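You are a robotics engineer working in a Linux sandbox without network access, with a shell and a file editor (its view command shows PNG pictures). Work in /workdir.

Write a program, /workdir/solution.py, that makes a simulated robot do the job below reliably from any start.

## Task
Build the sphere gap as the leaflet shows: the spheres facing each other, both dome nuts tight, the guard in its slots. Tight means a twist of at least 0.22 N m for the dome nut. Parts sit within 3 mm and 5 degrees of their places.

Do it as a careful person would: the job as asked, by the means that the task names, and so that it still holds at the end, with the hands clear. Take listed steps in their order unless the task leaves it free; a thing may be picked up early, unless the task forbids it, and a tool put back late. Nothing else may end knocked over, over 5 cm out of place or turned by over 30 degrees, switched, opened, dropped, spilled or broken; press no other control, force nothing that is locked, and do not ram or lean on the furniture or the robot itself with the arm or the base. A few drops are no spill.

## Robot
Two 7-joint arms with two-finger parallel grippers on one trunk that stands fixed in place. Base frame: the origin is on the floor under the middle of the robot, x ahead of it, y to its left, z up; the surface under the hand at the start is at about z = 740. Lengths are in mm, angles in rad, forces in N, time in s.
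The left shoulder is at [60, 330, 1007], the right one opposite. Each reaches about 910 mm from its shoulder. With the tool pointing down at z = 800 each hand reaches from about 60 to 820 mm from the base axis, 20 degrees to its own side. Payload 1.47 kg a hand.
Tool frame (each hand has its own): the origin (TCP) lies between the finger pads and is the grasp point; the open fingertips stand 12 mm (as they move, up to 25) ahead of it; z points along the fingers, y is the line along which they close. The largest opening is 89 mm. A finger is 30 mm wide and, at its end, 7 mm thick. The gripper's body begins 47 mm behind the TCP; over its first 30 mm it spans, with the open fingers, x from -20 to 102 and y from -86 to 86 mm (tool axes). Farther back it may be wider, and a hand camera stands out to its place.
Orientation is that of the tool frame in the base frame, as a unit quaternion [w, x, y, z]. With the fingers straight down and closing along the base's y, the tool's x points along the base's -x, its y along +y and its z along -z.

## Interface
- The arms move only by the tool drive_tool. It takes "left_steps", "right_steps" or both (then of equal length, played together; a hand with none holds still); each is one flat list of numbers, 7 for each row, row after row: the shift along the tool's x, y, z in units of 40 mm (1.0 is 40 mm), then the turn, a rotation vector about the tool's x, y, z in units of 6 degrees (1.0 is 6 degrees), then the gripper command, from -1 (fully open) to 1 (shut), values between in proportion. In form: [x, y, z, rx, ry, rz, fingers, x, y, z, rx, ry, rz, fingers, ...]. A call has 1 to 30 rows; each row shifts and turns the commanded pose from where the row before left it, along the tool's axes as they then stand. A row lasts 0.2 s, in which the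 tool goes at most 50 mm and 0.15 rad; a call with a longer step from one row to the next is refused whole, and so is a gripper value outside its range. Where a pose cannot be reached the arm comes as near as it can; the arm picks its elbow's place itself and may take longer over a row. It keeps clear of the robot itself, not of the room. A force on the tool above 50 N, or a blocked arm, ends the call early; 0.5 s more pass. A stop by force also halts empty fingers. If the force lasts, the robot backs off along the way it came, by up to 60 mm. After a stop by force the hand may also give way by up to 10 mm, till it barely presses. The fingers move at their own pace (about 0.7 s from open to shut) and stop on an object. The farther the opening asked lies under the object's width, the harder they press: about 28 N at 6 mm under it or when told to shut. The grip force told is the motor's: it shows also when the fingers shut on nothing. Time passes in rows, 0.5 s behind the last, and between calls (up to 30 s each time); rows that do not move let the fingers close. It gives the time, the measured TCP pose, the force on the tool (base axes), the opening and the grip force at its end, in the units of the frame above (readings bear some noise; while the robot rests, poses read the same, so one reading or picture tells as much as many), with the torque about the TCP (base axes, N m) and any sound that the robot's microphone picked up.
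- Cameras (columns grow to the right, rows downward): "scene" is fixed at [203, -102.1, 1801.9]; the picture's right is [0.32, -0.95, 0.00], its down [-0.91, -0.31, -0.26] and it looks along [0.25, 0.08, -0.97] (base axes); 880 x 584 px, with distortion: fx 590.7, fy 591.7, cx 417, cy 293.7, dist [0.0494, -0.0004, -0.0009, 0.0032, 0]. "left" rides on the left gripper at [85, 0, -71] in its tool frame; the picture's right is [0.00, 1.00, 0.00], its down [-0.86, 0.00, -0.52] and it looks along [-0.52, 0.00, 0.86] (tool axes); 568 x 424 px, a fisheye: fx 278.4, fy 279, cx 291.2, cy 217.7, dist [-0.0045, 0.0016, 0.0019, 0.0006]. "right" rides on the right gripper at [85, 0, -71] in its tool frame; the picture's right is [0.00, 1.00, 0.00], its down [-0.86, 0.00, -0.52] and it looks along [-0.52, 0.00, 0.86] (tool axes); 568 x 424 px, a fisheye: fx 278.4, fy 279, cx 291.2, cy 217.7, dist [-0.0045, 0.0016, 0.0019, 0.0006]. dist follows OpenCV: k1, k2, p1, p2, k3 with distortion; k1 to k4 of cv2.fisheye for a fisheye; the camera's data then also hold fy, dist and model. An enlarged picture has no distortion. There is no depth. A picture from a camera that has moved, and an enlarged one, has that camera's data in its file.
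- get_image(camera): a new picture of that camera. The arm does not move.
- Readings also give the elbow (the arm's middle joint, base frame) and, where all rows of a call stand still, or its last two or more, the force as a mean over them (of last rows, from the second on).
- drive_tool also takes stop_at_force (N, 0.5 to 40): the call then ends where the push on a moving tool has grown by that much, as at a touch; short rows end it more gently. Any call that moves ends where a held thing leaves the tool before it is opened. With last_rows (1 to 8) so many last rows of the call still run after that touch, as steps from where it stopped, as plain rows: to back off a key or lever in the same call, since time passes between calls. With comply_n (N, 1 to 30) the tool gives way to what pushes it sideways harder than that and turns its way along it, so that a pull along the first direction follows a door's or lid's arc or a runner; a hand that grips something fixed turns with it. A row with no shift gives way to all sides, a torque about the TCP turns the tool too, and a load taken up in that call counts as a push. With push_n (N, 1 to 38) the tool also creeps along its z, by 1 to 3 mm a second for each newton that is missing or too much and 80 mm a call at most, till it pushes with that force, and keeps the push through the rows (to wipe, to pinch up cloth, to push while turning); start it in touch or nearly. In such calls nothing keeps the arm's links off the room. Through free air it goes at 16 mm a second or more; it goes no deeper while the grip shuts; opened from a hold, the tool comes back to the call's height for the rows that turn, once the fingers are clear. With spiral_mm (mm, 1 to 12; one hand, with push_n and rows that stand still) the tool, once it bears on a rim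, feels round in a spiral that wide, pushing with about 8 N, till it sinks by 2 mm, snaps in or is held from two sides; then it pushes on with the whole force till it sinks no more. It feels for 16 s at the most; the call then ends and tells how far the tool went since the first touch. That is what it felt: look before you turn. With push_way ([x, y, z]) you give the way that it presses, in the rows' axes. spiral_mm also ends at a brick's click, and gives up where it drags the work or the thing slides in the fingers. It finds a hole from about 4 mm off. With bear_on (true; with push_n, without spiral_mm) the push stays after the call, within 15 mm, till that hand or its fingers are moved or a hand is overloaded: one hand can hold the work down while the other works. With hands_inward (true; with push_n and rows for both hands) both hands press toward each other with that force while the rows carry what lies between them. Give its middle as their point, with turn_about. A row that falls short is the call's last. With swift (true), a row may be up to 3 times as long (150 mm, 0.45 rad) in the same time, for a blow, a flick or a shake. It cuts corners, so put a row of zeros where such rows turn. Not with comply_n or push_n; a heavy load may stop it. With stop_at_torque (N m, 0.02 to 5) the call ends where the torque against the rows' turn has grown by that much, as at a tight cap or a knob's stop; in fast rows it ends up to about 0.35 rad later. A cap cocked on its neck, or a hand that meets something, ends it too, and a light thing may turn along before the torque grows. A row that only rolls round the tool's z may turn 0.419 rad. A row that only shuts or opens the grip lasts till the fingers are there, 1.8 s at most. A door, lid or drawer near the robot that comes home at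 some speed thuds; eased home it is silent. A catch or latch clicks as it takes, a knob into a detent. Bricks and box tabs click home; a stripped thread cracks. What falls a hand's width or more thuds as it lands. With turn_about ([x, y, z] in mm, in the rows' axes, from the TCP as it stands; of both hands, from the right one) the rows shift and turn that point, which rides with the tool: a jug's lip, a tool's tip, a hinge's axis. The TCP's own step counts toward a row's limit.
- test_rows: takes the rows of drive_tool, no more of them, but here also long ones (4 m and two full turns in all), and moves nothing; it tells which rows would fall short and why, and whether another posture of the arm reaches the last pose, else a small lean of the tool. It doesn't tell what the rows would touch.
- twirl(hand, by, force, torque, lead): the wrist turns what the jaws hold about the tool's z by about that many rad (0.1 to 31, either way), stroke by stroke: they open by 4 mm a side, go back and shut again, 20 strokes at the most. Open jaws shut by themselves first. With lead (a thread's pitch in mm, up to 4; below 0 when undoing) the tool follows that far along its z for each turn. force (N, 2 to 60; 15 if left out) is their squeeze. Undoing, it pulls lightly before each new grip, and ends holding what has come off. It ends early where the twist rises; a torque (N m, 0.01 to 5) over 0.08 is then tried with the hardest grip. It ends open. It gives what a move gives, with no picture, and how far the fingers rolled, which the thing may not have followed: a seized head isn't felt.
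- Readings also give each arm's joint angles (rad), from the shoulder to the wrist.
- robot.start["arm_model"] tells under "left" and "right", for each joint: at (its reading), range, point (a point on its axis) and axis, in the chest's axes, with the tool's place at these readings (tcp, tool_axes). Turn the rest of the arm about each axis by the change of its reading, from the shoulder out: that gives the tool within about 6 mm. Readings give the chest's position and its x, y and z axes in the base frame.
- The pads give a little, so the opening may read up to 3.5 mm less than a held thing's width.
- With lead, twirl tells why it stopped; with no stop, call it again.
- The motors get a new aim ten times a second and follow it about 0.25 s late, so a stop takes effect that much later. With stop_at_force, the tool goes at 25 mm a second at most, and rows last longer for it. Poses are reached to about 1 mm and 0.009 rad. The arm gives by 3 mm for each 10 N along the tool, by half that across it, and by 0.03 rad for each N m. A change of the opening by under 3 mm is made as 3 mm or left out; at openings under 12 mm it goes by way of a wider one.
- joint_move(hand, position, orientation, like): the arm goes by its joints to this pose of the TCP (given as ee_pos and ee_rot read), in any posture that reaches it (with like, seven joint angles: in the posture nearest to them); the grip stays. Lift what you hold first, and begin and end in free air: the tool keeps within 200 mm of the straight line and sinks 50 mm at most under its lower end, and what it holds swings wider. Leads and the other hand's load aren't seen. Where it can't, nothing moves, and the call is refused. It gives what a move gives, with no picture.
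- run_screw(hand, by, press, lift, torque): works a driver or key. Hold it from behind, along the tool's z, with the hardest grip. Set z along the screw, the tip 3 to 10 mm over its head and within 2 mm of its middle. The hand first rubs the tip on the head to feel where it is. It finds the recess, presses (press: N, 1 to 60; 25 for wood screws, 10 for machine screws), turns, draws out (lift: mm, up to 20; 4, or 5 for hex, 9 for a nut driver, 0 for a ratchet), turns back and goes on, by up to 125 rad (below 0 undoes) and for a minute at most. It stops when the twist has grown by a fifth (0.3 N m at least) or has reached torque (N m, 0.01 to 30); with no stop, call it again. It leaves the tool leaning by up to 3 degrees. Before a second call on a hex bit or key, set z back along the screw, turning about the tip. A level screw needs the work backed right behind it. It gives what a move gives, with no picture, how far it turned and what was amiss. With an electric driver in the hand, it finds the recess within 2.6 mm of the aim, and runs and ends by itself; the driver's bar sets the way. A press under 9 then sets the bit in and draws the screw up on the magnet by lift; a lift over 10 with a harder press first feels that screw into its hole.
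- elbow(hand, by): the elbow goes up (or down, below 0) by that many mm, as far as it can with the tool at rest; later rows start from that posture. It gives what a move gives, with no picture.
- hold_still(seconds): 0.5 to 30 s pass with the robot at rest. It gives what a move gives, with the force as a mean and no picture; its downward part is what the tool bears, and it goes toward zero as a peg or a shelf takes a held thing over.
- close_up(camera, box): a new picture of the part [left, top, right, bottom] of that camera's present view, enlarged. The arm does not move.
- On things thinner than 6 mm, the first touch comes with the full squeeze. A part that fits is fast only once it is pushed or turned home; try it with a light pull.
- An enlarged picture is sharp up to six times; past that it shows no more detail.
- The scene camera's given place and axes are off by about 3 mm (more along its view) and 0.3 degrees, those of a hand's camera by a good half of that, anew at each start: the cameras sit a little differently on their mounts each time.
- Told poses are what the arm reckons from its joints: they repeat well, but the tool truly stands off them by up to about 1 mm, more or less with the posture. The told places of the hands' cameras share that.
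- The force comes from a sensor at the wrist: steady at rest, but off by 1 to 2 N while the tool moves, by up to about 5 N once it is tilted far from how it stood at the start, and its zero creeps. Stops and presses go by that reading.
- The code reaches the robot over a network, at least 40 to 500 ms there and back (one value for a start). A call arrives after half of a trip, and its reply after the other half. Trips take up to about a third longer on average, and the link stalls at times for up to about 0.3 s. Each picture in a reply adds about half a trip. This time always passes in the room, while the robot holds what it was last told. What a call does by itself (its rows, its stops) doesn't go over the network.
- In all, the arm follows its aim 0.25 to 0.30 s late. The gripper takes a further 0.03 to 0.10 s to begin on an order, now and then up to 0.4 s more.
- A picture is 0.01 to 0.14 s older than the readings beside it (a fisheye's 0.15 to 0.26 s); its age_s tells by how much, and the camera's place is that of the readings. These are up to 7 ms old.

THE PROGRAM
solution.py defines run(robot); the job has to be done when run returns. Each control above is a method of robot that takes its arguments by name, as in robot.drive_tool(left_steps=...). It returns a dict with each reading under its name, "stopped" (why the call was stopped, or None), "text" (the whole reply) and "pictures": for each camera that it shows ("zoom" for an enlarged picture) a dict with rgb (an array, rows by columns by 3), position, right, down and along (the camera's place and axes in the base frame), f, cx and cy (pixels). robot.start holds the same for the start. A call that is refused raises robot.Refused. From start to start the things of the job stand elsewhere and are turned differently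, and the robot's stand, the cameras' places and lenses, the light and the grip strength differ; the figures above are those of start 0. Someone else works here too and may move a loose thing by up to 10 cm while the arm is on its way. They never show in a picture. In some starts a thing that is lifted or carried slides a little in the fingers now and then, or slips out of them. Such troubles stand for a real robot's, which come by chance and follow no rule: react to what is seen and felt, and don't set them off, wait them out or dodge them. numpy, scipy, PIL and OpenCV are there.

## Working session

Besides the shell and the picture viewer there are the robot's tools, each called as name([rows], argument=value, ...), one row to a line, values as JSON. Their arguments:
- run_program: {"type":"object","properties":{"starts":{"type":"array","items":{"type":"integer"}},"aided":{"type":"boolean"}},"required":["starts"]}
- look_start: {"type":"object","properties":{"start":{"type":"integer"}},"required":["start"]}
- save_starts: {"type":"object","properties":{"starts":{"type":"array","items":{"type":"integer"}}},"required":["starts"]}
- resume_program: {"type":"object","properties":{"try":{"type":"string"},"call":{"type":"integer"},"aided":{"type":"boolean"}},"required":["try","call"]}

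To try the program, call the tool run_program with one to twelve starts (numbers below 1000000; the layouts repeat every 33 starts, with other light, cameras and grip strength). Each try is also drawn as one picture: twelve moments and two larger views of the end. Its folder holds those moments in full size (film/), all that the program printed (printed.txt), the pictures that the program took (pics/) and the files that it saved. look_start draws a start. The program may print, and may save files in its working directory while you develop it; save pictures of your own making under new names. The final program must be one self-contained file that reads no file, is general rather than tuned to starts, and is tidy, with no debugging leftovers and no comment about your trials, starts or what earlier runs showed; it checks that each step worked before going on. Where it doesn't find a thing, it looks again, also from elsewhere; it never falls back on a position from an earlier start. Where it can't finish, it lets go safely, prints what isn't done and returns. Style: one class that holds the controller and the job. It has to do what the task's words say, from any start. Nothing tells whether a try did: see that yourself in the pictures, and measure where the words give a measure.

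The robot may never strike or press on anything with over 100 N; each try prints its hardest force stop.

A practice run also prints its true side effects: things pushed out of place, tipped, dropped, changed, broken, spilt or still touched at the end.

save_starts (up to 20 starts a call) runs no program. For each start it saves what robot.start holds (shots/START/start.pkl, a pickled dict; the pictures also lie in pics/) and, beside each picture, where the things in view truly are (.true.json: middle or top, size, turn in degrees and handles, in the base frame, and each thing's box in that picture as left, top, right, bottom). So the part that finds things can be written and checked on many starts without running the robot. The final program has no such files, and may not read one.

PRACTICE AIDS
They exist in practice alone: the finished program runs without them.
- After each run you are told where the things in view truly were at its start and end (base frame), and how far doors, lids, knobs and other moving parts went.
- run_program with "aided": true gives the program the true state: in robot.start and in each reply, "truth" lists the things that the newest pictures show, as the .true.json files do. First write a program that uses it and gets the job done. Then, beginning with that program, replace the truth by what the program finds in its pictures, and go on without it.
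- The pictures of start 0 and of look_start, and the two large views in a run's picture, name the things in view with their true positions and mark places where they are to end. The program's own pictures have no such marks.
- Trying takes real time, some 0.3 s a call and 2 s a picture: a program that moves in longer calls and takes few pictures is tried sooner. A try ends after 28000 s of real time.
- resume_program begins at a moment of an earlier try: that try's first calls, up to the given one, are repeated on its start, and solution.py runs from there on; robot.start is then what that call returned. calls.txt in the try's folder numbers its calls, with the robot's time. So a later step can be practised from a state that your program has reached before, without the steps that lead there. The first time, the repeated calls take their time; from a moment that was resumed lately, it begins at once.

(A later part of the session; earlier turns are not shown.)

```bash
cd /workdir/dev; cat c_see.py d_find.py
```

```text
# ---------------------------------------------------------------- pictures

def pixels(view, points):
    """Where points of the base frame show in a view."""
    camera = view.camera.astype(points.dtype)
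    x, y, z = np.moveaxis((points - camera[:3, 3]) @ camera[:3, :3], -1, 0)
    if view.lens is None:
        scale = 1 / np.maximum(z, 1.0)
    else:
        radius = np.sqrt(x * x + y * y + 1e-6)
        angle, bend = np.arctan2(radius, z), 0.0
        for term in view.lens[::-1]:
            bend = (bend + term) * angle * angle
        scale = angle * (1 + bend) / radius
    return np.stack([x * scale * view.focus[0] + view.centre[0], y * scale * view.focus[1] + view.centre[1]], -1)


def sampled(image, places):
    """The image's values at pixel places; zero outside it."""
    flat = places.reshape(-1, 2).astype(np.float32)
    rows = np.pad(flat, ((0, 512 - len(flat) % 512), (0, 0))).reshape(-1, 512, 2)
    values = cv2.remap(image, rows, None, cv2.INTER_LINEAR)
    return values.reshape(-1, *image.shape[2:])[:len(flat)].reshape(places.shape[:-1] + image.shape[2:])


def in_sight(view, points, others=()):
    """Which points lie in the picture, hidden neither by the hand nor by other things."""
    eye = view.camera[:3, 3]
    free = sampled(view.valid, pixels(view, points)) > 0.99
    for solids, frame, grow in [(view.hand, view.tool, 1.5)] + [
            (item.shape.opaque, item.frame, 0.0) for item in [*others, *view.screens]]:
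        back = inverse(frame)
        free[free] = ~hidden(solids, carry(back, points[free]), carry(back, eye[None]), grow)
    return free


def outline(model, frame, view, others=()):
    """The edges of a thing that a view shows. For the hand's own parts, others is None."""
    line = seen_edges(model, carry(inverse(frame), view.camera[None, :3, 3]))
    places = carry(frame, line.places)
    keep = line.rim if others is None else in_sight(view, places, others)
    return Record(places=places[keep], across=line.across[keep] @ frame[:3, :3].T, weights=line.weights[keep])


def edge_marks(model, frame, view, others, reach):
    """Looks across each edge of a thing for the steps in the picture, up to reach mm away."""
    line = outline(model, frame, view, others)
    middle = pixels(view, line.places)
    step = pixels(view, line.places + line.across) - middle
    line.grain = 1 / np.maximum(length(step), 1e-3)
    if not len(middle):
        return None
    count = int(np.clip(reach / np.median(line.grain), 3, 45)) + 2
    offsets = np.arange(-count, count + 1.0)
    step = unit(step)
    places = middle[:, None] + offsets[:, None] * step[:, None]
    beside = step[:, None, ::-1] * (-1.5, 1.5)
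    tones = sum(sampled(view.tones, places + k * beside) for k in (-1, 0, 1)) / 3
    slope = length(tones[:, 2:] - tones[:, :-2])
    slope *= sampled(view.valid, places[:, 1:-1]) > 0.99
    low, peak, high = slope[:, :-2], slope[:, 1:-1], slope[:, 2:]
    crest = (peak > low) & (peak >= high)
    shift = np.clip((high - low) / (2 * (2 * peak - low - high) + 1e-9), -0.5, 0.5)
    line.offsets = (offsets[2:-2] + shift) * line.grain[:, None]
    line.strength = crest * peak ** 2 / (peak ** 2 + view.faint ** 2)
    return line


def pulled(line, moved, width):
    """Where the nearby steps draw each edge, and how firmly."""
    gaps = line.offsets - moved[:, None]
    width = np.hypot(width, 0.7 * line.grain)[:, None]
    pull = line.strength ** 2 * np.exp(-0.5 * (gaps / width) ** 2)
    total = pull.sum(1)
    return (pull * gaps).sum(1) / (total + 1e-9), total / (total + 0.25)


def levers(line, frame):
    """How far each edge moves across itself for a small shift and turn of a frame."""
    arms = (line.places - frame[:3, 3]) @ frame[:3, :3]
    across = line.across @ frame[:3, :3]
    return np.c_[across, np.cross(arms, across)]


def fitted(model, frame, views, others=(), reach=6.0, slack=(10, 10, 10, 0.2, 0.2, 0.2), pivot=None):
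    """Moves a thing till its edges lie on the pictures' steps. The slack says how far it may
    shift and turn along the axes of the pivot. Gives the pose and the share of edges met."""
    pivot = frame if pivot is None else pivot
    held, stiff = inverse(pivot) @ frame, np.diag(1 / np.array(slack, float) ** 2)
    total, met = np.zeros(6), 0.0
    for span in (reach, reach / 2, min(reach / 3, 2.0)):
        now = pivot @ pose(total[:3], total[3:])
        lines = [line for line in (edge_marks(model, now @ held, view, others, span)
                                   for view in views) if line]
        if not lines:
            return frame, 0.0
        gains, change = [levers(line, now) for line in lines], np.zeros(6)
        for width in np.geomspace(span / 2, span / 6, 6):
            matrix, drive = stiff.copy(), -stiff @ (total + change)
            for line, gain in zip(lines, gains):
                gaps, line.firm = pulled(line, gain @ change, width)
                weights = line.firm * line.weights / (4 * (0.25 + line.grain ** 2))
                matrix += gain.T @ (gain * weights[:, None])
                drive += gain.T @ (weights * gaps)
            change += np.linalg.solve(matrix, drive)
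        total += change
        met = sum(line.firm @ line.weights for line in lines) / sum(line.weights.sum() for line in lines)
    return pivot @ pose(total[:3], total[3:]) @ held, met


def camera_mount(base, wide_views, base_views):
    """How a hand's camera sits off its told place, from its own fingers nearby and the base afar."""
    stiff = np.diag(1 / np.array([1.5, 1.5, 2, 0.002, 0.002, 0.002, 5, 5, 0.3, 5e-4, 5e-4, 0.03]) ** 2)
    total = np.zeros(12)
    for width in np.geomspace(2.5, 0.5, 8):
        mount, frame = pose(total[:3], total[3:6]), base @ pose(total[6:9], total[9:])
        matrix, drive = stiff.copy(), -stiff @ total
        for views, kind, trust in ((wide_views, "open fingers", 0.3), (base_views, "base", 0.05)):
            for view in views:
                view.camera, fixed = view.told @ mount, kind == "base"
                line = edge_marks(SHAPES[kind], frame if fixed else view.tool, view,
                                  () if fixed else None, 3.5 * width)
                if line:
                    gaps, firm = pulled(line, np.zeros(len(line.places)), width)
                    weights = trust * firm * line.weights / (4 * (0.25 + line.grain ** 2))
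                    gain = np.c_[-levers(line, view.camera), fixed * levers(line, frame)]
                    matrix += gain.T @ (gain * weights[:, None])
                    drive += gain.T @ (weights * gaps)
        total += np.linalg.solve(matrix, drive)
    return pose(total[:3], total[3:6]), base @ pose(total[6:9], total[9:])


# ---------------------------------------------------------------- the hand

def tip_lead(opening):
    """How far the fingertips stand ahead of the TCP."""
    return float(np.interp(opening, (0, 22, 34, 50, 70, 89), (25.1, 25.4, 24.8, 23, 19, 12.3)))


def hand_pieces(opening):
    """The gripper in its tool frame: the two pads first, the camera and its stalk last."""
    inner, tip = opening / 2, tip_lead(opening)
    knee_y = np.interp(opening, (0, 34, 89), (53, 69, 87))
    knee_z = np.interp(opening, (0, 34, 89), (-33, -42, -60))
    fingers = [block("black", x, sorted(side * np.array(y)), z) for x, y, z in (
        (16, (inner, inner + 7), (tip - 40, tip)),
        (8, (inner + 5, inner + 14.5), (tip - 45, tip - 8.5)),
        (14, (inner + 1, inner + 20), (-50, tip - 40)),
        (10, (inner + 15, inner + 36), (-70, tip - 50)),
        (8, (45, knee_y), (-90, knee_z))) for side in (1, -1)]
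    return fingers + [
        block("paper", (-19, 31), 53, (-85, -47)), block("paper", (-30, 37), 53, (-150, -85)),
        block("black", (-57, -30), 18, (-122, -81)), drum("paper", 40, (-300, -150)),
        block("black", (35, 80), 6, (-128, -88)), block("black", (74, 112), 15, (-101, -65))]


def make_view(picture, tool, opening):
    camera = pose(picture["position"])
    axes = np.array([picture[key] for key in ("right", "down", "along")], float).T
    camera[:3, :3] = Rotation.from_matrix(axes).as_matrix()
    rgb = np.asarray(picture["rgb"], np.float32)
    wide = picture.get("model") == "fisheye"
    logs = np.log(cv2.GaussianBlur(rgb, (0, 0), 0.7) + 12)
    tones = np.dstack([logs.mean(2), 1.5 * (logs[..., 0] - logs[..., 1]), 1.2 * (logs[..., 1] - logs[..., 2])])
    valid = np.zeros(rgb.shape[:2], np.float32)
    valid[2:-2, 2:-2] = 1
    centre = float(picture["cx"]), float(picture["cy"])
    if wide:
        valid *= length(np.dstack(np.mgrid[:len(valid), :valid.shape[1]][::-1]) - centre) < 280
    slopes = length(tones[2:] - tones[:-2])
    return Record(camera=camera, told=camera, tool=tool, hand=packed(hand_pieces(opening)[:-2]),
                  focus=(float(picture["f"]), float(picture.get("fy", picture["f"]))), centre=centre,
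                  lens=[float(term) for term in picture["dist"]] if wide else None, tones=tones, valid=valid,
                  screens=[], faint=0.04 + 2 * float(np.median(slopes)), rgb=picture["rgb"])


# ---------------------------------------------------------------- finding things by their paints

HAND = shape(hand_pieces(FULL_OPENING)[:-5], 6)


def grid(xs, ys, z=TABLE):
    return np.stack(np.meshgrid(xs, ys, [z]), -1).reshape(-1, 3).astype(float)


def table_tones(view, middle):
    """The tones that a view shows where the table should be."""
    ground = grid(middle[0] + np.arange(-180, 130, 8), middle[1] + np.arange(-280, 281, 8))
    return sampled(view.tones, pixels(view, ground[in_sight(view, ground)]))


def table_tint(views, middle):
    """The commonest tint on the table: the colour cast of the camera that took the views."""
    tints = np.concatenate([table_tones(view, middle)[:, 1:] for view in views])
    tint = np.median(tints, 0)
    for width in (0.2, 0.1, 0.05, 0.03, 0.02):
        tint = np.average(tints, 0, np.exp(-0.5 * (length(tints - tint) / width) ** 2) + 1e-12)
    return tint


def covered(view, points, pieces):
    """The pixels within the outline of each group of points."""
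    mask = np.zeros(view.valid.shape, np.uint8)
    places = np.clip(pixels(view, points), -3000, 3000).astype(np.int32)
    for piece in np.unique(pieces):
        cv2.fillConvexPoly(mask, cv2.convexHull(places[pieces == piece]), 1)
    return cv2.dilate(mask, np.ones((3, 3), np.uint8)) > 0


def read_paints(view, tint, middle):
    """Notes for each pixel of a view how likely it shows each paint."""
    tones = table_tones(view, middle)
    grey = tones[length(tones[:, 1:] - tint) < 0.04, 0]
    level = np.median(grey if len(grey) > 20 else view.tones[..., 0])
    light, red, yellow = np.moveaxis(view.tones - np.float32([level, *tint]), -1, 0)
    odds = []
    for mean, spread, a, b, along, across in PAINTS.values():
        cos, sin = (float(f(np.arctan2(b, a))) for f in (np.cos, np.sin))
        miss = (((light - mean) / spread) ** 2 + (((red - a) * cos + (yellow - b) * sin) / along) ** 2
                + (((yellow - b) * cos - (red - a) * sin) / across) ** 2)
        odds.append((1 + miss / 8) ** -5.5 / (spread * along * across) ** 0.7)
    odds = np.array(odds)
    view.paints = np.float16(odds / (odds.sum(0) + 2))
    view.claimed = np.full(light.shape, 0.15, np.float32)
    view.open = view.valid * ~covered(view, carry(view.tool, HAND.skin), HAND.parts)
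    across, down = (cv2.Sobel(view.tones, -1, *order) / 4 for order in ((1, 0), (0, 1)))
    steps = np.array([((across * np.cos(angle) + down * np.sin(angle)) ** 2).sum(-1)
                      for angle in np.arange(8) * np.pi / 8], np.float32)
    steps = steps / (steps + view.faint ** 2) * (steps / (steps.max(0) + 1e-9)) ** 3
    view.steps = np.float16([cv2.GaussianBlur(step, (0, 0), 0.8) for step in steps])


def claim(thing, views):
    """Marks the pixels that a thing explains, so that they speak for no other thing."""
    model = thing.shape
    points = carry(thing.frame, model.skin)
    for view in views:
        rim = np.zeros(view.open.size, np.uint8)
        rim[cells(view, pixels(view, outline(model, thing.frame, view).places))] = 1
        view.steps[:, cv2.dilate(rim.reshape(view.open.shape), np.ones((3, 3), np.uint8)) > 0] *= 0.3
        for paint in np.unique(model.paints):
            chosen = model.paints == paint
            mask = covered(view, points[chosen], model.parts[chosen])
            if thing.kind == "leaflet" or thing.fixed and thing.kind in ("post", "electrode", "nut"):
                view.open[mask] *= 0.2
                view.claimed[mask] = np.maximum(view.claimed[mask], 0.6 * view.paints[1:, mask].max(0))
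            else:
                view.claimed[mask] = np.maximum(view.claimed[mask], view.paints[paint][mask])


def cells(view, places):
    """The running numbers of the pixels at these places."""
    height, width = view.open.shape
    return (np.clip(places[..., 1] + 0.5, 0, height - 1).astype(np.int32) * width
            + np.clip(places[..., 0] + 0.5, 0, width - 1).astype(np.int32))


def likeness(model, frames, views, stride=1, edges=0.7):
    """How well the paints and the edges of a thing in each of many poses agree with the views."""
    probes, frames = model.probes, frames.astype(np.float32)
    points, paints = carry(frames, probes.places[::stride]), probes.paints[::stride]
    gain, weight = 0.0, 0.015 * len(paints) * len(views)
    met, count = 0.0, 5.0 * len(views)
    for view in views:
        rays = np.einsum("nk,nkj->nj", view.camera[:3, 3] - points.mean(1), frames[:, :3, :3])
        sides, at = (rays @ SIDES.T).argmax(1), cells(view, pixels(view, points))
        share = probes.weights[sides, ::stride] * view.open.take(at)
        fresh = view.paints.take(paints * view.open.size + at) - view.claimed.take(at)
        gain += (share * np.maximum(fresh, np.where(share > 0, -0.15, 0))).sum(1)
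        weight += np.maximum(share, 0).sum(1)
        if edges:
            inner, outer = np.split(pixels(view, carry(frames, probes.rims[sides])), 2, axis=1)
            ways = np.round(np.arctan2(*(outer - inner).T[::-1]).T * 8 / np.pi).astype(np.int32) % 8
            at = cells(view, inner)
            met += (view.open.take(at) * view.steps.take(ways * view.open.size + at)).sum(1)
            count += view.open.take(at).sum(1)
    return gain / weight + edges * met / count


def shaken(known, frames, steps):
    """Poses shifted and turned about the thing's plainest spot."""
    pivots = poses(carry(frames, np.array([known.spot]))[:, 0], (0, 0, 0))
    return pivots @ poses(steps[:, :3], steps[:, 3:]) @ inverse(pivots) @ frames


def climbed(known, model, frame, views, boldness=1.0):
    """The pose nearby with the best likeness; on the way the thing is tried turned all round."""
    chance, frames, tries = np.random.default_rng(0), frame[None], np.arange(72)
    for scale in (0.8, None, 0.5, 0.3, None, 0.4, 0.2, 0.1):
        steps = (scale or 0.15) * boldness * chance.normal(size=(72, 6)) * known.spread
        if scale:
            parents = frames[tries % len(frames)]
        else:
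            axis = UP if known.round else frames[0, :3, 2]
            parents = shaken(known, frames[:1], np.outer(tries * known.swing, np.r_[0, 0, 0, axis]))
        frames = np.r_[frames, shaken(known, parents, steps)]
        lowest = carry(frames, model.skin[::9])[..., 2].min(1)
        scores = likeness(model, frames, views, 2) - 0.03 * np.maximum(TABLE - 1 - lowest, 0)
        frames = frames[np.argsort(-scores)[:5]]
    return frames[0]


def candidates(kind, places, views, count):
    """The most promising poses of a kind of thing that rests at one of the places, best first."""
    model, known, chance, found = SHAPES[kind], KINDS[kind], np.random.default_rng(0), []
    for rest, yaws in known.rests:
        rest = pose(-carry(rest, model.middle[None])[0] * (1, 1, 0)) @ rest
        frames = poses(places, (0, 0, 0)) @ np.array([spin("z", yaw) @ rest for yaw in yaws])[:, None]
        scores = np.concatenate([likeness(model, row, views, 9, 0) for row in frames])
        frames = frames.reshape(-1, 4, 4)[np.argsort(-scores)[:400]]
        frames = np.tile(frames, (4, 1, 1))
        frames = shaken(known, frames, 0.6 * chance.normal(size=(len(frames), 6)) * known.spread)
        scores, middles = likeness(model, frames, views, 4), carry(frames, model.middle[None])[:, 0]
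        for _ in range(count):
            best = scores.argmax()
            found.append(climbed(known, model, frames[best], views))
            scores[length(middles - middles[best]) < 2.5 * known.step] -= 0.15
    return np.array(found)[np.argsort(-likeness(model, np.array(found), views))]


def habits(step, spread, rests, spot=0, swing=5, round=False):
    """How a kind of thing is looked for: the grid's step, the spread of trials, the ways it rests
    (tilt, roll, height, yaws) and the place of its plainest spot along its axis."""
    return Record(step=step, spread=np.array(spread), spot=(0, 0, spot), swing=np.radians(swing), round=round,
                  rests=[(raised(spin("y", tilt) @ spin("z", roll), height), range(*yaws))
                         for tilt, roll, height, yaws in rests])


KINDS = {
    "base": habits(16, (8, 8, 0, 0, 0, 0.1), [(0, 0, 0, (0, 180, 12))], swing=0),
    "leaflet": habits(24, (12, 30, 0, 0, 0, 0.06), [(30, -90, 0, (-40, 41, 8))], swing=0),
    "holder": habits(24, (12, 12, 0, 0, 0, 0.12), [(0, 0, 0, (0, 360, 15))], swing=180),
    "guard": habits(14, (7, 7, 2, 0, 0, 0.15), [
        (0, 0, 0, (0, 180, 15)), (90, 90, 34, (0, 360, 20)), (90, 0, 40, (0, 360, 20))], spot=84),
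    "post": habits(16, (7, 7, 7, 0.15, 0.15, 0.2), [
        (0, 0, 4, (0, 180, 45)), (90, 45, 22, (0, 360, 24)), (50, 45, 6, (0, 360, 30))], spot=104),
    "electrode": habits(16, (7, 7, 7, 0.12, 0.12, 0.15), [
        (86, 0, 18, (0, 360, 20)), (90, 0, 34, (0, 360, 20))], spot=50, round=True),
    "nut": habits(10, (5, 5, 4, 0, 0, 0), [
        (0, 0, 3, (1,)), (90, 0, 17, (0, 360, 60)), (180, 0, 24, (1,))], spot=10, round=True),
}


def painted(views, middle):
    for hand in HANDS:
        mine = [view for view in views if view.side == hand]
        tint = table_tint(mine, middle)
        for view in mine:
            read_paints(view, tint, middle)
    return views
```

```bash
cd /workdir/dev; cat e_plan.py
```

```text
# ---------------------------------------------------------------- where things belong

STEPS = {"post": 2, "electrode": 2, "nut": 2, "guard": 1}
POST_SEAT, ROD_HEIGHT, NUT_HEIGHT, NUT_TRAVEL, GUARD_SEAT = 16.0, 111.0, 120.0, 4.0, 14.0
ENTRY = {"post": 18.0, "electrode": 18.0, "nut": 4.0, "guard": 9.0}


def thing(kind, frame, fixed=False, model=None):
    """Something on the bench. A fixed one is not to be moved: furniture or a part in its seat."""
    return Record(kind=kind, shape=model or SHAPES[kind], frame=frame, fixed=fixed, tight=False, views=[])


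def middle_of(item):
    return carry(item.frame, item.shape.middle[None])[0]


def nearness(item, places):
    """How near a thing comes to any of the places, seen from above."""
    points = np.array([place.frame[:2, 3] for place in places])
    return length(carry(item.frame, item.shape.cloud)[:, None, :2] - points).min()


def settle(item):
    """Sets a thing that all but stands upright quite so, and one that all but stands on the table on it."""
    if item.kind != "leaflet" and tilt_of(item.frame[:3, 2]) < (15 if item.kind == "nut" else 4):
        pivot = pose(middle_of(item))
        item.frame = pivot @ pose(turn=np.cross(item.frame[:3, 2], UP)) @ inverse(pivot) @ item.frame
        if item.frame[2, 3] < TABLE + 3:
            item.frame[2, 3] = TABLE


def tilt_of(axes):
    """The angle in degrees between the vertical and these directions."""
    return np.degrees(np.arccos(np.clip(axes[..., 2], -1, 1)))


def seats(kind, base, things):
    """Where parts of a kind belong, each place with the thing that bears it there."""
    if kind == "guard":
        return [Record(frame=raised(base.frame, GUARD_SEAT), bearer=base)]
    found = []
    for side in (1, -1):
        socket = base.frame @ pose((side * SOCKET_X, 0, POST_SEAT)) @ spin("z", 90 + side * 90)
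        if kind == "post":
            found.append(Record(frame=socket, bearer=base))
        for post in things:
            if kind != "post" and post.kind == "post" and post.fixed and sits(post, socket, 3):
                top = post.frame @ spin("z", 180 * (post.frame[:3, 0] @ socket[:3, 0] < 0))
                rod = pose(UP * ROD_HEIGHT) @ spin("y", 90)
                found.append(Record(frame=top @ (rod if kind == "electrode" else pose(UP * NUT_HEIGHT)), bearer=post))
    return found


def sits(part, frame, slack=1.0):
    """Whether a part is at the given place, allowing for its symmetry and a nut's travel."""
    miss = middle_of(part) - carry(frame, part.shape.middle[None])[0]
    off, askew = inverse(frame) @ part.frame, 0.0
    if part.kind == "nut":
        miss[2] -= np.clip(miss[2], -NUT_TRAVEL, 0)
    else:
        askew = max(tilt_of(off[:3, 2]), 0 if KINDS[part.kind].round else np.degrees(abs(off[1, 0])))
    return max(length(miss[:2]) / 2.5, abs(miss[2]) / 4, askew / 4) < slack


def open_seats(kind, base, things):
    return [seat for seat in seats(kind, base, things)
            if not any(part.kind == kind and part.fixed and sits(part, seat.frame, 3) for part in things)]


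def things_in(views, base, before):
    """All things that the views show. Seated parts that still show keep what was known of them."""
    claim(base, views)
    things = [base] + [part for part in before if part.fixed and part.kind in STEPS and
                       likeness(part.shape, part.frame[None], views)[0] > (0.4 if part.kind == "nut" else 0.18)]
    for part in things[1:]:
        claim(part, views)
    for kind in ("leaflet", "holder", "guard", "post", "electrode", "nut"):
        model, known = SHAPES[kind], KINDS[kind]
        count = STEPS.get(kind, 1) - sum(item.kind == kind for item in things)
        if not count:
            continue
        places = carry(base.frame, grid(np.arange(-410, 361, known.step), np.arange(-290, 221, known.step), 0))
        likely = (open_seats(kind, base, things) if kind in STEPS else []) + [old for old in before if old.kind == kind]
        frames = [*candidates(kind, places, views, 2 * count + 1),
                  *(climbed(known, model, place.frame, views, 0.3) for place in likely)]
        for _ in range(count):
            scores = likeness(model, np.array(frames), views)
            if scores.max() < 0.27:
                break
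            item = thing(kind, frames.pop(scores.argmax()), kind not in STEPS)
            item.frame, _ = fitted(model, item.frame, views, things, 5,
                                   known.spread + (0, 0, 0.3, 0.002, 0.002, 0.002), pose(middle_of(item)))
            settle(item)
            things.append(item)
            claim(item, views)
    return things


def studied(part, wide_views, others):
    """The pose of a part that is not upright, tried in its enlarged views with all rolls."""
    slack, pivot = (5, 5, 5, 0.15, 0.15, 0.15), pose(middle_of(part))
    trials = [fitted(part.shape, part.frame @ pose(UP * along) @ spin("z", roll), part.views, others, 7, slack, pivot)
              for roll in range(0, 1 if KINDS[part.kind].round else 180, 20) for along in (-7, 0, 7)]
    frame = max(trials, key=lambda trial: trial[1])[0]
    return fitted(part.shape, frame, part.views + wide_views, others, 3, slack, pivot)[0]


def level_roll(frame):
    """The turn about a frame's z, in degrees, that brings its y level or, if it is upright, square."""
    x, y = (0.02, 0, 1) @ frame[:3, :2]
    return np.degrees(np.arctan2(y, x))


def alike(part, frame):
    """The poses in which a part looks as it does in the given one."""
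    if KINDS[part.kind].round:
        rolls = level_roll(frame) - level_roll(part.frame) + np.arange(0, 360, 15)
    else:
        rolls = np.array([0, 180])
    return frame @ poses((0, 0, 0), np.outer(np.radians(rolls), UP))


def parking(part, base, things, lean=None):
    """Free places on the table for a part, at its usual rest or with a lean, and their costs."""
    spots = carry(base.frame, grid(np.arange(-280, 281, 20), np.arange(-60, 161, 20), 0))
    others = [item for item in things if item is not part]
    outlines = cKDTree(np.concatenate([carry(item.frame, item.shape.cloud)[:, :2] for item in others]))
    costs = (length(spots - middle_of(part)) + length(spots - base.frame[:3, 3])) / 250
    costs += (np.maximum(110 - outlines.query(spots[:, :2])[0], 0) / 30) ** 2
    costs[length(spots - base.frame[:3, 3]) < 130] = np.inf
    rest = spin("y", -lean) @ spin("z", -level_roll(part.frame)) if lean else KINDS[part.kind].rests[0][0]
    rest = pose(-carry(rest, part.shape.middle[None])[0]) @ rest
    rest = raised(rest, (5 if lean and part.kind == "nut" else 0) - carry(rest, part.shape.skin)[:, 2].min())
    found = []
    for _ in range(14):
        best = costs.argmin()
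        for yaw in range(0, 360, 20):
            frame = pose(spots[best]) @ spin("z", yaw) @ rest
            points = carry(frame, part.shape.cloud[::5])
            on_table = (np.abs(carry(inverse(base.frame), points)[:, :2] - (0, 40)) < (310, 160)).all()
            if on_table and outlines.query(points[:, :2])[0].min() > 20:
                found.append(Record(frame=frame, bearer=None, cost=costs[best]))
        costs[length(spots - spots[best]) < 50] = np.inf
    return found


# ---------------------------------------------------------------- room for the hand

MARGINS = {"base": 2.0, "holder": 2.5, "leaflet": 5.0, "next bench": 3.0, "hand": 10.0}
HOVER, TRAVEL_HEIGHT, MOST_TILT, LEVEL = 70.0, TABLE + 225, 62.0, 92.0
NUT_WIDTH, NUT_OPENING = 33.4, 44.0

# Places along the part's axis, width, ways round it, pitches, depths on the pads, cost, good for seating.
ALL_ROUND = range(0, 360, 15)
GRIPS = {
    "post": [((98.5,), 24.0, (0, 180), (0, 15, 30, 45), (7.5,), 0.0, True),
             ((98.5,), 24.0, (0, 180), (60, 75, 90), (12,), 0.5, False),
             ((98.5,), 52.0, (90, 270), (0, 15, 30, 45), (9, 5), 1.5, True),
             ((68.8, 75.0, 55.8), 37.6, ALL_ROUND, (45, 60, 75, 90, 120), (9, 13, 6), 1.0, False)],
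    "electrode": [((-45.0, -51.0), 23.6, ALL_ROUND, (-90, -75, -105, -60, -120), (9, 6, 4), 0.0, True),
                  ((2.0, 9.0, -11.0), 9.6, ALL_ROUND, (-90, -70, -110), (9, 6, 4), 1.5, False),
                  ((50.0,), 39.7, ALL_ROUND, (-90, -70, -110), (12,), 6.0, False)],
    "nut": [((9.5,), NUT_WIDTH, ALL_ROUND, (0, 15, 30), (7, 3.5), 0.0, True),
            ((12.0,), NUT_WIDTH, ALL_ROUND, (75, 90), (6, 4), 1.0, False),
            ((6.0,), NUT_WIDTH, ALL_ROUND, (135, 150), (6,), 1.0, False)],
    "guard": [((135.0,), 68.0, (0, 180), (0, 15, 30), (12,), 0.0, True),
              ((135.0, 110.0), 68.0, (0, 180), (45, 60, 75, 90), (12, -10), 1.0, False),
              ((135.0,), 80.0, (90, 270), (45, 60, 75, 90), (12,), 2.0, False),
              ((157.0,), 21.6, ALL_ROUND, (0, 25, 45, 90), (7,), 3.0, False)],
}


def grips_on(part, seating, lean):
    """The ways to hold a part that is to be set down with a lean: the tool's pose in the
    part's frame, the width and a cost, which counts the tool's least tilt at the end too."""
    found = []
    for alongs, width, ways, pitches, depths, cost, good in GRIPS[part.kind]:
        first = level_roll(part.frame) if ways is ALL_ROUND else 0
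        for along, way, pitch, depth in product(alongs, ways, sorted({*pitches, *-np.array(pitches)}), depths):
            tool = (pose(UP * along) @ spin("z", first + way) @ spin("y", pitch) @ DOWNWARD
                    @ pose(UP * (depth - tip_lead(width))))
            tilt, later = tilt_of(-(part.frame @ tool)[:3, 2]), abs(abs(pitch) - lean)
            if tilt < MOST_TILT and later < LEVEL and (good or not seating):
                flaws = 0.3 * (pitch not in pitches) + 0.8 * depths.index(depth) + 1.2 * (along != alongs[0])
                found.append(Record(tool=tool, width=width, depth=depth, later=later,
                                    cost=cost + flaws + (tilt ** 2 + later ** 2) / 625))
    return sorted(found, key=lambda grip: grip.cost)


@lru_cache(maxsize=None)
def hand_solids(width, opening, swept=0.0):
    """The room that the hand takes between two openings, and as it backs off by swept mm."""
    solids = packed(hand_pieces(width) + (hand_pieces(opening)[:10] if opening != width else []))
    solids.middle[:, 2] -= swept / 2
    solids.half[:, 2] += swept / 2
    return solids


def scenery(things, care=1.0):
    """Things as points, with the margin that is to be kept from each thing and from the table."""
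    clouds = [carry(item.frame, item.shape.cloud) for item in things]
    margins = [MARGINS.get(item.kind, 2.0 if item.fixed else 4.0) for item in things]
    return Record(points=np.concatenate(clouds), margins=care * np.array(margins + [1.5]),
                  owners=np.repeat(np.arange(len(things)), [len(cloud) for cloud in clouds]),
                  loose=np.array([not item.fixed for item in things] + [False]))


def gaps(solids, frame, scene, far=40.0):
    """The gap between solids in a frame and each thing of a scene; the table comes last."""
    local = (scene.points - frame[:3, 3]) @ frame[:3, :3]
    low, high = (solids.middle - solids.half).min(0), (solids.middle + solids.half).max(0)
    near = ((local > low - far) & (local < high + far)).all(1)
    result = np.full(len(scene.margins), far)
    np.minimum.at(result, scene.owners[near], distance(solids, local[near]))
    drop = solids.half * np.abs(frame[2, :3])
    drop = length(drop * solids.round) + (drop * ~solids.round).sum(1)
    result[-1] = (carry(frame, solids.middle)[:, 2] - drop).min() - TABLE
    return result


def crowding(solids, frame, scene):
    """A cost for how near solids come to things; infinite within a margin."""
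    room = gaps(solids, frame, scene) / scene.margins - 1
    return np.inf if room.min() < 0 else 0.6 * np.minimum(scene.margins, 5) @ np.maximum(1 - room / 3, 0) ** 2


def picks(part, scene, seating, lean):
    """The grips for which there is room round a part, the cheapest first."""
    found, itself = [], scenery([part])
    for grip in grips_on(part, seating, lean):
        tool, options = part.frame @ grip.tool, []
        if len(found) > 12 and grip.cost > np.median([pick.cost for pick in found]) + 3:
            break
        if gaps(hand_solids(grip.width, grip.width), tool, itself, 2.0)[0] < -1.5:
            continue
        for spare, cost in ((20, 0.0), (11, 1.5), (7, 3.5)):
            opening = min(grip.width + spare, FULL_OPENING)
            if gaps(hand_solids(opening, opening, HOVER), tool, itself, 5.0)[0] > 2.5:
                options.append((cost + crowding(hand_solids(grip.width, opening, HOVER), tool, scene), opening))
        if options and min(options)[0] < np.inf:
            found.append(Record(**{**vars(grip), "cost": grip.cost + min(options)[0]}, opening=min(options)[1]))
    return sorted(found, key=lambda pick: pick.cost)


# ---------------------------------------------------------------- ways for the arm

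def backed(tool, by):
    return tool @ pose(-UP * by)


def leg(arm, joints, start, end):
    """The straight way between two tool poses that the arm can go, or None."""
    swing = wrapped(lean_and_yaw(end)[1] - lean_and_yaw(start)[1])
    for laps in (0, -int(np.sign(swing))):
        extent = length(end[:3, 3] - start[:3, 3]) + 120 * abs(swing + 2 * np.pi * laps)
        path = between(start, end, np.linspace(0, 1, 3 + int(extent / 16)), laps)
        reached, room = follow(arm, joints, path[::-3][::-1])
        if room > 0.12:
            return Record(path=path, laps=laps, joints=reached, end=end)
    return None


def forearm_is_clear(arm, joints, scene):
    points = carry(arm.chest, arm_state(arm, joints)[1])
    line = np.r_[np.linspace(points[3], points[5], 6), points[6:]]
    return line[:, 2].min() > TABLE + 70 and length(scene.points[::3, None] - line).min() > 70


def stays_clear(bodies, path, scene, spare=None):
    """Whether bodies that ride with the tool keep clear along a path: by spare mm more than the
    margins or, without that, no less than at the path's lower end, its bearers there aside."""
    for solids, offset in bodies:
        if spare is None:
            least = gaps(solids, min(path[0], path[-1], key=lambda tool: tool[2, 3]) @ offset, scene)
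            least = np.where(~scene.loose & (least < 1), -np.inf, np.minimum(least - 1.5, scene.margins))
        else:
            least = scene.margins + spare
        if any((gaps(solids, tool @ offset, scene) < least).any() for tool in path):
            return False
    return True


def route(arm, joints, start, end, bodies, scene, lifts=(0, 0), height=0.0):
    """A way up, across and down again as three legs, as near to the given height as may be."""
    floors, too_high = (start[2, 3] + lifts[0], end[2, 3] + lifts[1]), [np.inf]
    tops = np.arange(min(floors), max(*floors, TABLE + 370), 18.0)
    for top in tops[np.argsort(np.abs(tops - height - 9))]:
        corners = [raised(tool, max(top, floor) - tool[2, 3]) for tool, floor in zip((start, end), floors)]
        if top > min(too_high) or len(too_high) > 3 or not stays_clear(bodies, corners, scene, 10):
            continue
        legs = [Record(joints=joints, end=start)]
        for corner in corners + [end]:
            legs.append(legs[-1] and leg(arm, legs[-1].joints, legs[-1].end, corner))
        if not legs[-1]:
            too_high.append(top)
        elif stays_clear(bodies, legs[2].path, scene, 10):
            upright = [between(one.path[0], one.end, np.linspace(0, 1, 2 * len(one.path))) for one in legs[1::2]]
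            return legs[1:] if all(stays_clear(bodies, path, scene) for path in upright) else None
    return None


def within_reach(arm, tools):
    """A quick test: not too far out, and the camera not turned right at the shoulder."""
    ways = carry(tools, np.array([(0, 0, -247.0)]))[..., 0, :] - carry(arm.chest, arm.points[:1])[0]
    return (length(ways) < 715) & ((unit(ways * (1, 1, 0)) * tools[..., :3, 0]).sum(-1) > -0.96)


def set_downs(arm, part, grip, places, scene, count):
    """The best ways to set a part, held by a grip, at one of the places."""
    frames = np.concatenate([alike(part, place.frame) for place in places])
    owners = np.repeat(np.arange(len(places)), len(frames) // len(places))
    tools, start = frames @ grip.tool, part.frame @ grip.tool
    tilts = tilt_of(-tools[:, :3, 2])
    costs = (np.array([getattr(place, "cost", 0.0) for place in places])[owners] + (tilts ** 2 - grip.later ** 2) / 625
             + 0.2 * (1 - tools[:, :3, 0] @ start[:3, 0]) + length(tools[:, :3, 3] - start[:3, 3]) / 400)
    costs[(tilts > LEVEL) | ~within_reach(arm, tools)] = np.inf
    solids, found = hand_solids(grip.width, min(grip.width + 12, FULL_OPENING), HOVER), []
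    for index in np.argsort(costs)[:count]:
        if costs[index] < np.inf and len(found) < 4:
            cost = costs[index] + crowding(solids, tools[index], scene)
            if cost < np.inf and (gaps(part.shape.solids, frames[index], scene) > 4)[scene.loose].all():
                found.append(Record(place=places[owners[index]], frame=frames[index], cost=cost))
    return sorted(found, key=lambda option: option.cost)


def carrying(arm, joints, part, grip, option, scene):
    """The legs on which a held part goes to its place, if the hand can also leave it there."""
    start, end = part.frame @ grip.tool, option.frame @ grip.tool
    bodies = [(hand_solids(grip.width, grip.width), np.eye(4)), (part.shape.solids, inverse(grip.tool))]
    legs = route(arm, joints, start, end, bodies, scene, (25, ENTRY[part.kind] + 22))
    if legs and forearm_is_clear(arm, legs[-1].joints, scene) and leg(arm, legs[-1].joints, end, backed(end, HOVER)):
        return legs
    return None


def fetching(arm, joints, tool, part, grip, scene, everything):
    """The legs on which the empty hand gets to hover before a part, and the last one in to it."""
    goal = part.frame @ grip.tool
    bodies = [(hand_solids(grip.opening, FULL_OPENING), np.eye(4))]
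    legs = route(arm, joints, tool, backed(goal, HOVER), bodies, everything, height=TRAVEL_HEIGHT)
    last = legs and leg(arm, legs[-1].joints, backed(goal, HOVER), goal)
    return legs + [last] if last and forearm_is_clear(arm, last.joints, scene) else None


def over_nut(nut, yaw, height):
    """The tool upright over a nut on its stud, with the fingertips that high over the nut's seat."""
    height += TABLE + POST_SEAT + NUT_HEIGHT - NUT_TRAVEL + tip_lead(NUT_WIDTH)
    return pose((*nut.frame[:2, 3], height)) @ spin("z", yaw) @ DOWNWARD


def resting_pose(hand, base, arm, ahead=-150, aside=340, yaw=294):
    """A pose high over the bench, from the base's middle; the right hand mirrors the left."""
    shoulder, side = carry(arm.chest, arm.points[:1])[0, :2], HANDS[hand]
    way = base[:2] + (ahead, side * aside) - shoulder
    place = shoulder + unit(way) * np.clip(length(way), 260, 590)
    return pose((*place, TABLE + 335)) @ spin("z", side * yaw) @ DOWNWARD
```

```bash
cd /workdir/dev; sed -n 1,300p f_job.py
```

```text
# ---------------------------------------------------------------- the robot and its job

# Tours of the hands over the bench: ahead of the base's middle, aside of it, and the hand's yaw.
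SURVEY = ((-110, 170, 15), (-60, 190, 100), (50, 160, 185), (-20, 260, 275))
WIDER_SURVEY = ((-160, 270, 40), (-20, 300, 125), (60, 250, 215), (-130, 170, 300))
FIRM_TWIST, LEAST_TWIST, PITCH, NUT_TURNS, STROKE = 0.33, 0.26, 1.5, 3, 255
ATTEMPTS, IDLE_ATTEMPTS, ENOUGH_EDGES = 16, 4, 0.28


class SphereGapBuilder:
    """Drives the robot through the job. A step that goes wrong raises RuntimeError, upon which
    the hands are freed, the bench is looked at anew and the work goes on from what is found."""

    def __init__(self, robot):
        self.robot, self.state = robot, dict(robot.start)
        chest = pose(self.state["chest position"])
        chest[:3, :3] = np.transpose(self.state["chest axes"])
        self.arms = {}
        for hand in HANDS:
            model = self.state["arm_model"][hand]
            tool = pose(model["tcp"])
            tool[:3, :3] = np.transpose(model["tool_axes"])
            self.arms[hand] = Record(points=np.array(model["point"]), axes=unit(np.array(model["axis"])), chest=chest,
                                     zero=np.array(model["at"]), range=np.array(model["range"]), tool=tool)
        self.opening = dict.fromkeys(HANDS, FULL_OPENING)
        self.mounts, self.lenses = {}, {}
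        self.base, self.things, self.views = None, [], []
        self.load, self.care, self.tried = None, 1.0, []

    # ------------------------------------------------------------ controller

    def call(self, name, **arguments):
        try:
            reply = getattr(self.robot, name)(**arguments)
        except self.robot.Refused as refusal:
            raise RuntimeError(f"{name} was refused: {refusal}") from refusal
        self.state.update(reply)
        return reply

    def tool(self, hand):
        w, x, y, z = self.state[hand + "_ee_rot"]
        return pose(self.state[hand + "_ee_pos"], Rotation.from_quat([x, y, z, w]).as_rotvec())

    def joints(self, hand):
        return np.array(self.state[hand + "_joint angles"])

    def width(self, hand):
        return float(self.state[hand + "_gripper_width"])

    def flat(self, hand, rows):
        """Rows of shifts (mm) and turns (degrees) as the robot takes them."""
        fingers = np.full(len(rows), 1 - 2 * self.opening[hand] / FULL_OPENING)
        return np.c_[np.array(rows) / (40, 40, 40, 6, 6, 6), fingers].ravel().tolist()

    def in_reach(self, hand, legs):
        """Asks the robot whether a hand can go these legs from where it is."""
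        path = [way.path[round(quarter * (len(way.path) - 1) / 4)] for way in legs for quarter in range(1, 5)]
        try:
            reply = self.robot.test_rows(**{hand + "_steps": self.flat(hand, rows_along(np.array([self.tool(hand), *path])))})
        except self.robot.Refused:
            return False
        return "fall short" not in reply["text"]

    def drive(self, rows, **options):
        """Plays rows for each hand. Gives why they were stopped."""
        for first in range(0, max(map(len, rows.values())), 30):
            chunk = {hand + "_steps": self.flat(hand, steps[first:first + 30]) for hand, steps in rows.items()}
            stopped = self.call("drive_tool", **chunk, **options)["stopped"]
            if stopped:
                return stopped
        return None

    def glide(self, goals, step=45.0, turn=8.0, **options):
        """Moves hands straight to their goals, by at most step mm and turn degrees a row."""
        def rows(hand, count):
            return rows_along(between(self.tool(hand), goals[hand], np.linspace(0, 1, count + 1), laps[hand]))

        laps = {hand: getattr(leg(self.arms[hand], self.joints(hand), self.tool(hand), goal), "laps", 0)
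                for hand, goal in goals.items()}
        needed = max((length(rows(hand, 40).reshape(-1, 2, 3)) / (step, turn)).max() for hand in goals)
        return self.drive({hand: rows(hand, 1 + int(40 * needed)) for hand in goals}, **options)

    def move(self, hand, goal, step=45.0, turn=8.0, exact=False, **options):
        """A move through free air; nothing may stop it."""
        for _ in range(3 if exact else 1):
            miss = inverse(self.tool(hand)) @ goal
            if length(miss[:3, 3]) < 0.2 and length(turn_of(miss)) < 0.003:
                return
            stopped = self.glide({hand: goal}, step, turn, **options)
            if stopped:
                raise RuntimeError(f"the {hand} hand was stopped: {stopped}")
        if length(self.tool(hand)[:3, 3] - goal[:3, 3]) > 8:
            raise RuntimeError(f"the {hand} hand fell short of its goal")

    def travel(self, hand, legs):
        for way in legs:
            self.move(hand, way.end)

    def set_fingers(self, hand, opening):
        self.opening[hand] = min(opening, FULL_OPENING)
        self.drive({hand: np.zeros((2, 6))})

    def look(self, hand, point=None, radius=0.0):
        """A view from a hand's camera: the whole one, or enlarged round a point if that is in it."""
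        if point is None:
            picture = self.call("get_image", camera=hand)["pictures"][hand]
        else:
            lens = self.lenses[hand]
            lens.camera = self.tool(hand) @ lens.offset
            middle = pixels(lens, point[None])[0]
            half = max(40.0, lens.focus[0] * np.arctan(radius / length(point - lens.camera[:3, 3])))
            box = np.clip([middle - half, middle + half], 0, lens.size).astype(int)
            if np.ptp(box, axis=0).min() < half:
                return None
            picture = self.call("close_up", camera=hand, box=box.ravel().tolist())["pictures"]["zoom"]
        view = make_view(picture, self.tool(hand), self.width(hand))
        view.camera, view.side = view.told @ self.mounts.get(hand, np.eye(4)), hand
        view.screens = [self.hand_body(other) for other in HANDS if other != hand]
        if point is None:
            self.lenses[hand] = Record(focus=view.focus, centre=view.centre, lens=view.lens,
                                       size=view.valid.shape[::-1], offset=inverse(view.tool) @ view.told)
        return view

    # ------------------------------------------------------------ knowing the bench

    def hand_body(self, hand):
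        """A hand as a thing that hides others and has to be kept clear of."""
        return thing("hand", self.tool(hand), True, Record(opaque=packed(hand_pieces(self.width(hand))), cloud=HAND.cloud))

    def others(self, *left_out):
        return [item for item in self.things if not any(item is one for one in left_out)]

    def scene(self, hand, *left_out):
        return scenery(self.others(*left_out) + [thing("next bench", self.base.frame, True)]
                       + [self.hand_body(other) for other in HANDS if other != hand], self.care)

    def tour(self, middle, stations, zoom=False):
        """Takes both hands through poses round a middle. Gives the whole and the enlarged views."""
        wide, close = [], []
        for number, station in enumerate(stations):
            stopped = self.glide({hand: resting_pose(hand, middle, self.arms[hand], *station) for hand in HANDS})
            if stopped:
                raise RuntimeError(f"the hands were stopped: {stopped}")
            wide += [self.look(hand) for hand in HANDS]
            if zoom and number % 2 == 0:
                close += [self.look(hand, middle + 20 * UP, 135) for hand in HANDS]
        return wide, [view for view in close if view]

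    def find_base(self):
        """Finds the base, and from it how the cameras sit. Gives the views of the tour round it."""
        places, middle = grid(np.arange(300, 760, 16), np.arange(-320, 321, 16)), np.array([510.0, 0.0, TABLE])
        views, _ = self.tour(middle, ((-110, 200, 20),))
        for stations in (((-30, 170, 60),), SURVEY[1:]):
            views += self.tour(middle, stations)[0]
            frames = candidates("base", places, painted(views, middle), 3)
            if likeness(SHAPES["base"], frames[:1], views)[0] > 0.4:
                break
        middle = frames[0, :3, 3]
        views, close = self.tour(middle, SURVEY, zoom=True)
        frames = candidates("base", places, painted(views, middle), 3)
        if likeness(SHAPES["base"], frames[:1], views)[0] < 0.35:
            raise RuntimeError("the base is not to be found")
        frame = fitted(SHAPES["base"], frames[0], views, (), 6, (8, 8, 0.1, 1e-3, 1e-3, 0.1))[0]
        frame = frame @ spin("z", 180 * (frame[1, 0] < 0))
        found = []
        for hand in HANDS:
            mine = [[view for view in group if view.side == hand] for group in (views, close)]
            self.mounts[hand], seen = camera_mount(frame, *mine)
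            found.append(inverse(frame) @ seen)
            for view in mine[0]:
                view.camera = view.told @ self.mounts[hand]
        shift, turn = np.mean([(off[:3, 3], turn_of(off)) for off in found], 0)
        frame = frame @ pose(shift, turn)
        self.base = thing("base", pose((*frame[:2, 3], TABLE), turn_of(frame) * UP), True)
        return views

    def survey(self, stations):
        """Looks at the whole bench from all round and finds each thing on it."""
        views = self.tour(self.base.frame[:3, 3], stations)[0] if self.base else self.find_base()
        self.glide({hand: resting_pose(hand, self.base.frame[:3, 3], self.arms[hand]) for hand in HANDS})
        self.things = things_in(painted(views, self.base.frame[:3, 3]), self.base, self.things)
        for view in views:
            view.paints = view.steps = None
        self.views = views
        for part in [item for item in self.things if not item.fixed]:
            for seat in open_seats(part.kind, self.base, self.things):
                if sits(part, seat.frame, 3):
                    self.check_seated(part, seat)
            if not part.fixed and part.kind != "electrode" and tilt_of(part.frame[:3, 2]) > 8:
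                part.views = self.close_ups(part, HANDS)
                part.frame = studied(part, views, self.others(part))

    def glance(self):
        """Makes sure that the loose parts still are where they were."""
        views = [self.look(hand) for hand in HANDS]
        for part in [item for item in self.things if not item.fixed]:
            if not self.shows(part, views, 3) and not self.shows(part, self.close_ups(part, HANDS), 3):
                raise RuntimeError(f"a {part.kind} has moved")

    def shows(self, part, views, reach):
        slack = (1, 1, 1, 0.01, 0.01, 0.01)
        return fitted(part.shape, part.frame, views, self.others(part), reach, slack, pose(middle_of(part)))[1] > ENOUGH_EDGES

    def close_ups(self, part, hands):
        views = [self.look(hand, middle_of(part), length(part.shape.half) + 14) for hand in hands]
        return [view for view in views if view]

    def views_against(self, bearer, part):
        """Both hands' views of a part, each set right by the bearer that it shows too."""
        views = []
        point = (middle_of(part) + part.frame[:3, 3]) / 2
        for eye in HANDS:
            view = self.look(eye, point, max(55.0, length(part.shape.half) + 10))
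            if view:
                seen, met = fitted(bearer.shape, bearer.frame, [view], self.others(bearer), 4,
                                   (2, 2, 0.2, 1e-3, 1e-3, 1e-3), pose(point))
                if met > ENOUGH_EDGES:
                    shift = bearer.frame @ inverse(seen)
                    view.camera, view.tool = shift @ view.camera, shift @ view.tool
                    views.append(view)
        return views

    # ------------------------------------------------------------ choosing the next move

    def plan(self, part, places, seating, *ignored):
        """The best way for either hand to take a part to one of the places, or None."""
        options = []
        for hand, arm in self.arms.items():
            mine = [place for place in places if self.on_side(hand, place.frame[:3, 3])]
            if not mine or not self.on_side(hand, middle_of(part)):
                continue
            scene, best = self.scene(hand, part, *ignored), np.inf
            across = max(-HANDS[hand] * (middle_of(part) - self.base.frame[:3, 3])[1], 0) / 100
            grips = picks(part, scene, seating, tilt_of(mine[0].frame[:3, 2]))
            for grip in [grip for grip in grips if within_reach(arm, part.frame @ grip.tool)][:40]:
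                grip.cost += 2.5 * sum(close_by(part.frame @ grip.tool, tool) for tool in self.tried)
                for option in set_downs(arm, part, grip, mine, scene, 24 if grip.cost < best else 3):
                    best = min(best, grip.cost + option.cost)
                    options.append(Record(hand=hand, part=part, grip=grip, option=option, scene=scene, seating=seating,
                                          cost=grip.cost + option.cost + across))
        fetched = {}
        for plan in sorted(options, key=lambda plan: plan.cost)[:120]:
            arm, key = self.arms[plan.hand], id(plan.grip)
            if key not in fetched:
                fetched[key] = fetching(arm, self.joints(plan.hand), self.tool(plan.hand), part, plan.grip,
                                        plan.scene, self.scene(plan.hand, *ignored))
            plan.legs = fetched[key]
            onward = plan.legs and carrying(arm, plan.legs[-1].joints, part, plan.grip, plan.option, plan.scene)
            if onward and self.in_reach(plan.hand, plan.legs + onward):
                return plan
        return None

    def on_side(self, hand, point):
        return HANDS[hand] * (point - self.base.frame[:3, 3])[1] > -225

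    def plan_aside(self, part, onward=lambda: True, lean=None):
        """A plan to rest a part on a free spot, such that the onward plan can then be made."""
        places, kept = parking(part, self.base, self.things, lean), part.frame
        for _ in range(10):
            plan = self.plan(part, places, False)
            if plan is None:
                break
            part.frame = plan.option.frame
            fits, part.frame = onward(), kept
            if fits:
                return plan
            places = [place for place in places
                      if length((place.frame - plan.option.frame)[:3] @ (0, 0, 100, 1)) > 75]
        return None

    def plan_righting(self, part):
        """A plan to stand a fallen part up, at once or by way of a better spot to lie on.
        A nut may be let go with a lean, from which it rights itself."""
        def at_once():
            return self.plan_aside(part) or part.kind == "nut" and self.plan_aside(part, lean=30)

        return at_once() or self.plan_aside(part, at_once, 80 if part.kind == "nut" else 90)

    def gets_stranded(self, part):
        """Whether the parts that go in before it would leave no good grip on a part."""
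        built = [item for item in self.things if item.fixed and item.kind == "post"]
        for kind in ("post", "electrode", "nut"):
            built += [thing(kind, seat.frame, True) for seat in open_seats(kind, self.base, built)]
        scene = scenery(built)
        if any(gaps(part.shape.solids, raised(part.frame, lift), scene)[:-1].min() < 5 for lift in range(0, 150, 8)):
            return True
        scene = scenery(built + [item for item in self.things if item.kind not in STEPS])
        return min([grip.cost for grip in picks(part, scene, True, 90 * (part.kind == "electrode"))], default=np.inf) > 7

    def plan_rescue(self, kind, places, loose):
        """Before the posts go in: a plan to clear away a part that they would hem in."""
        for part in loose:
            if kind == "post" != part.kind and nearness(part, places) < 100 and self.gets_stranded(part):
                yield self.plan_aside(part)

    def plan_progress(self, kind, places, loose):
        """Plans to seat a part or else to stand it up, to make room round it or to grip it anew."""
        wanted = [part for part in loose if part.kind == kind]
```

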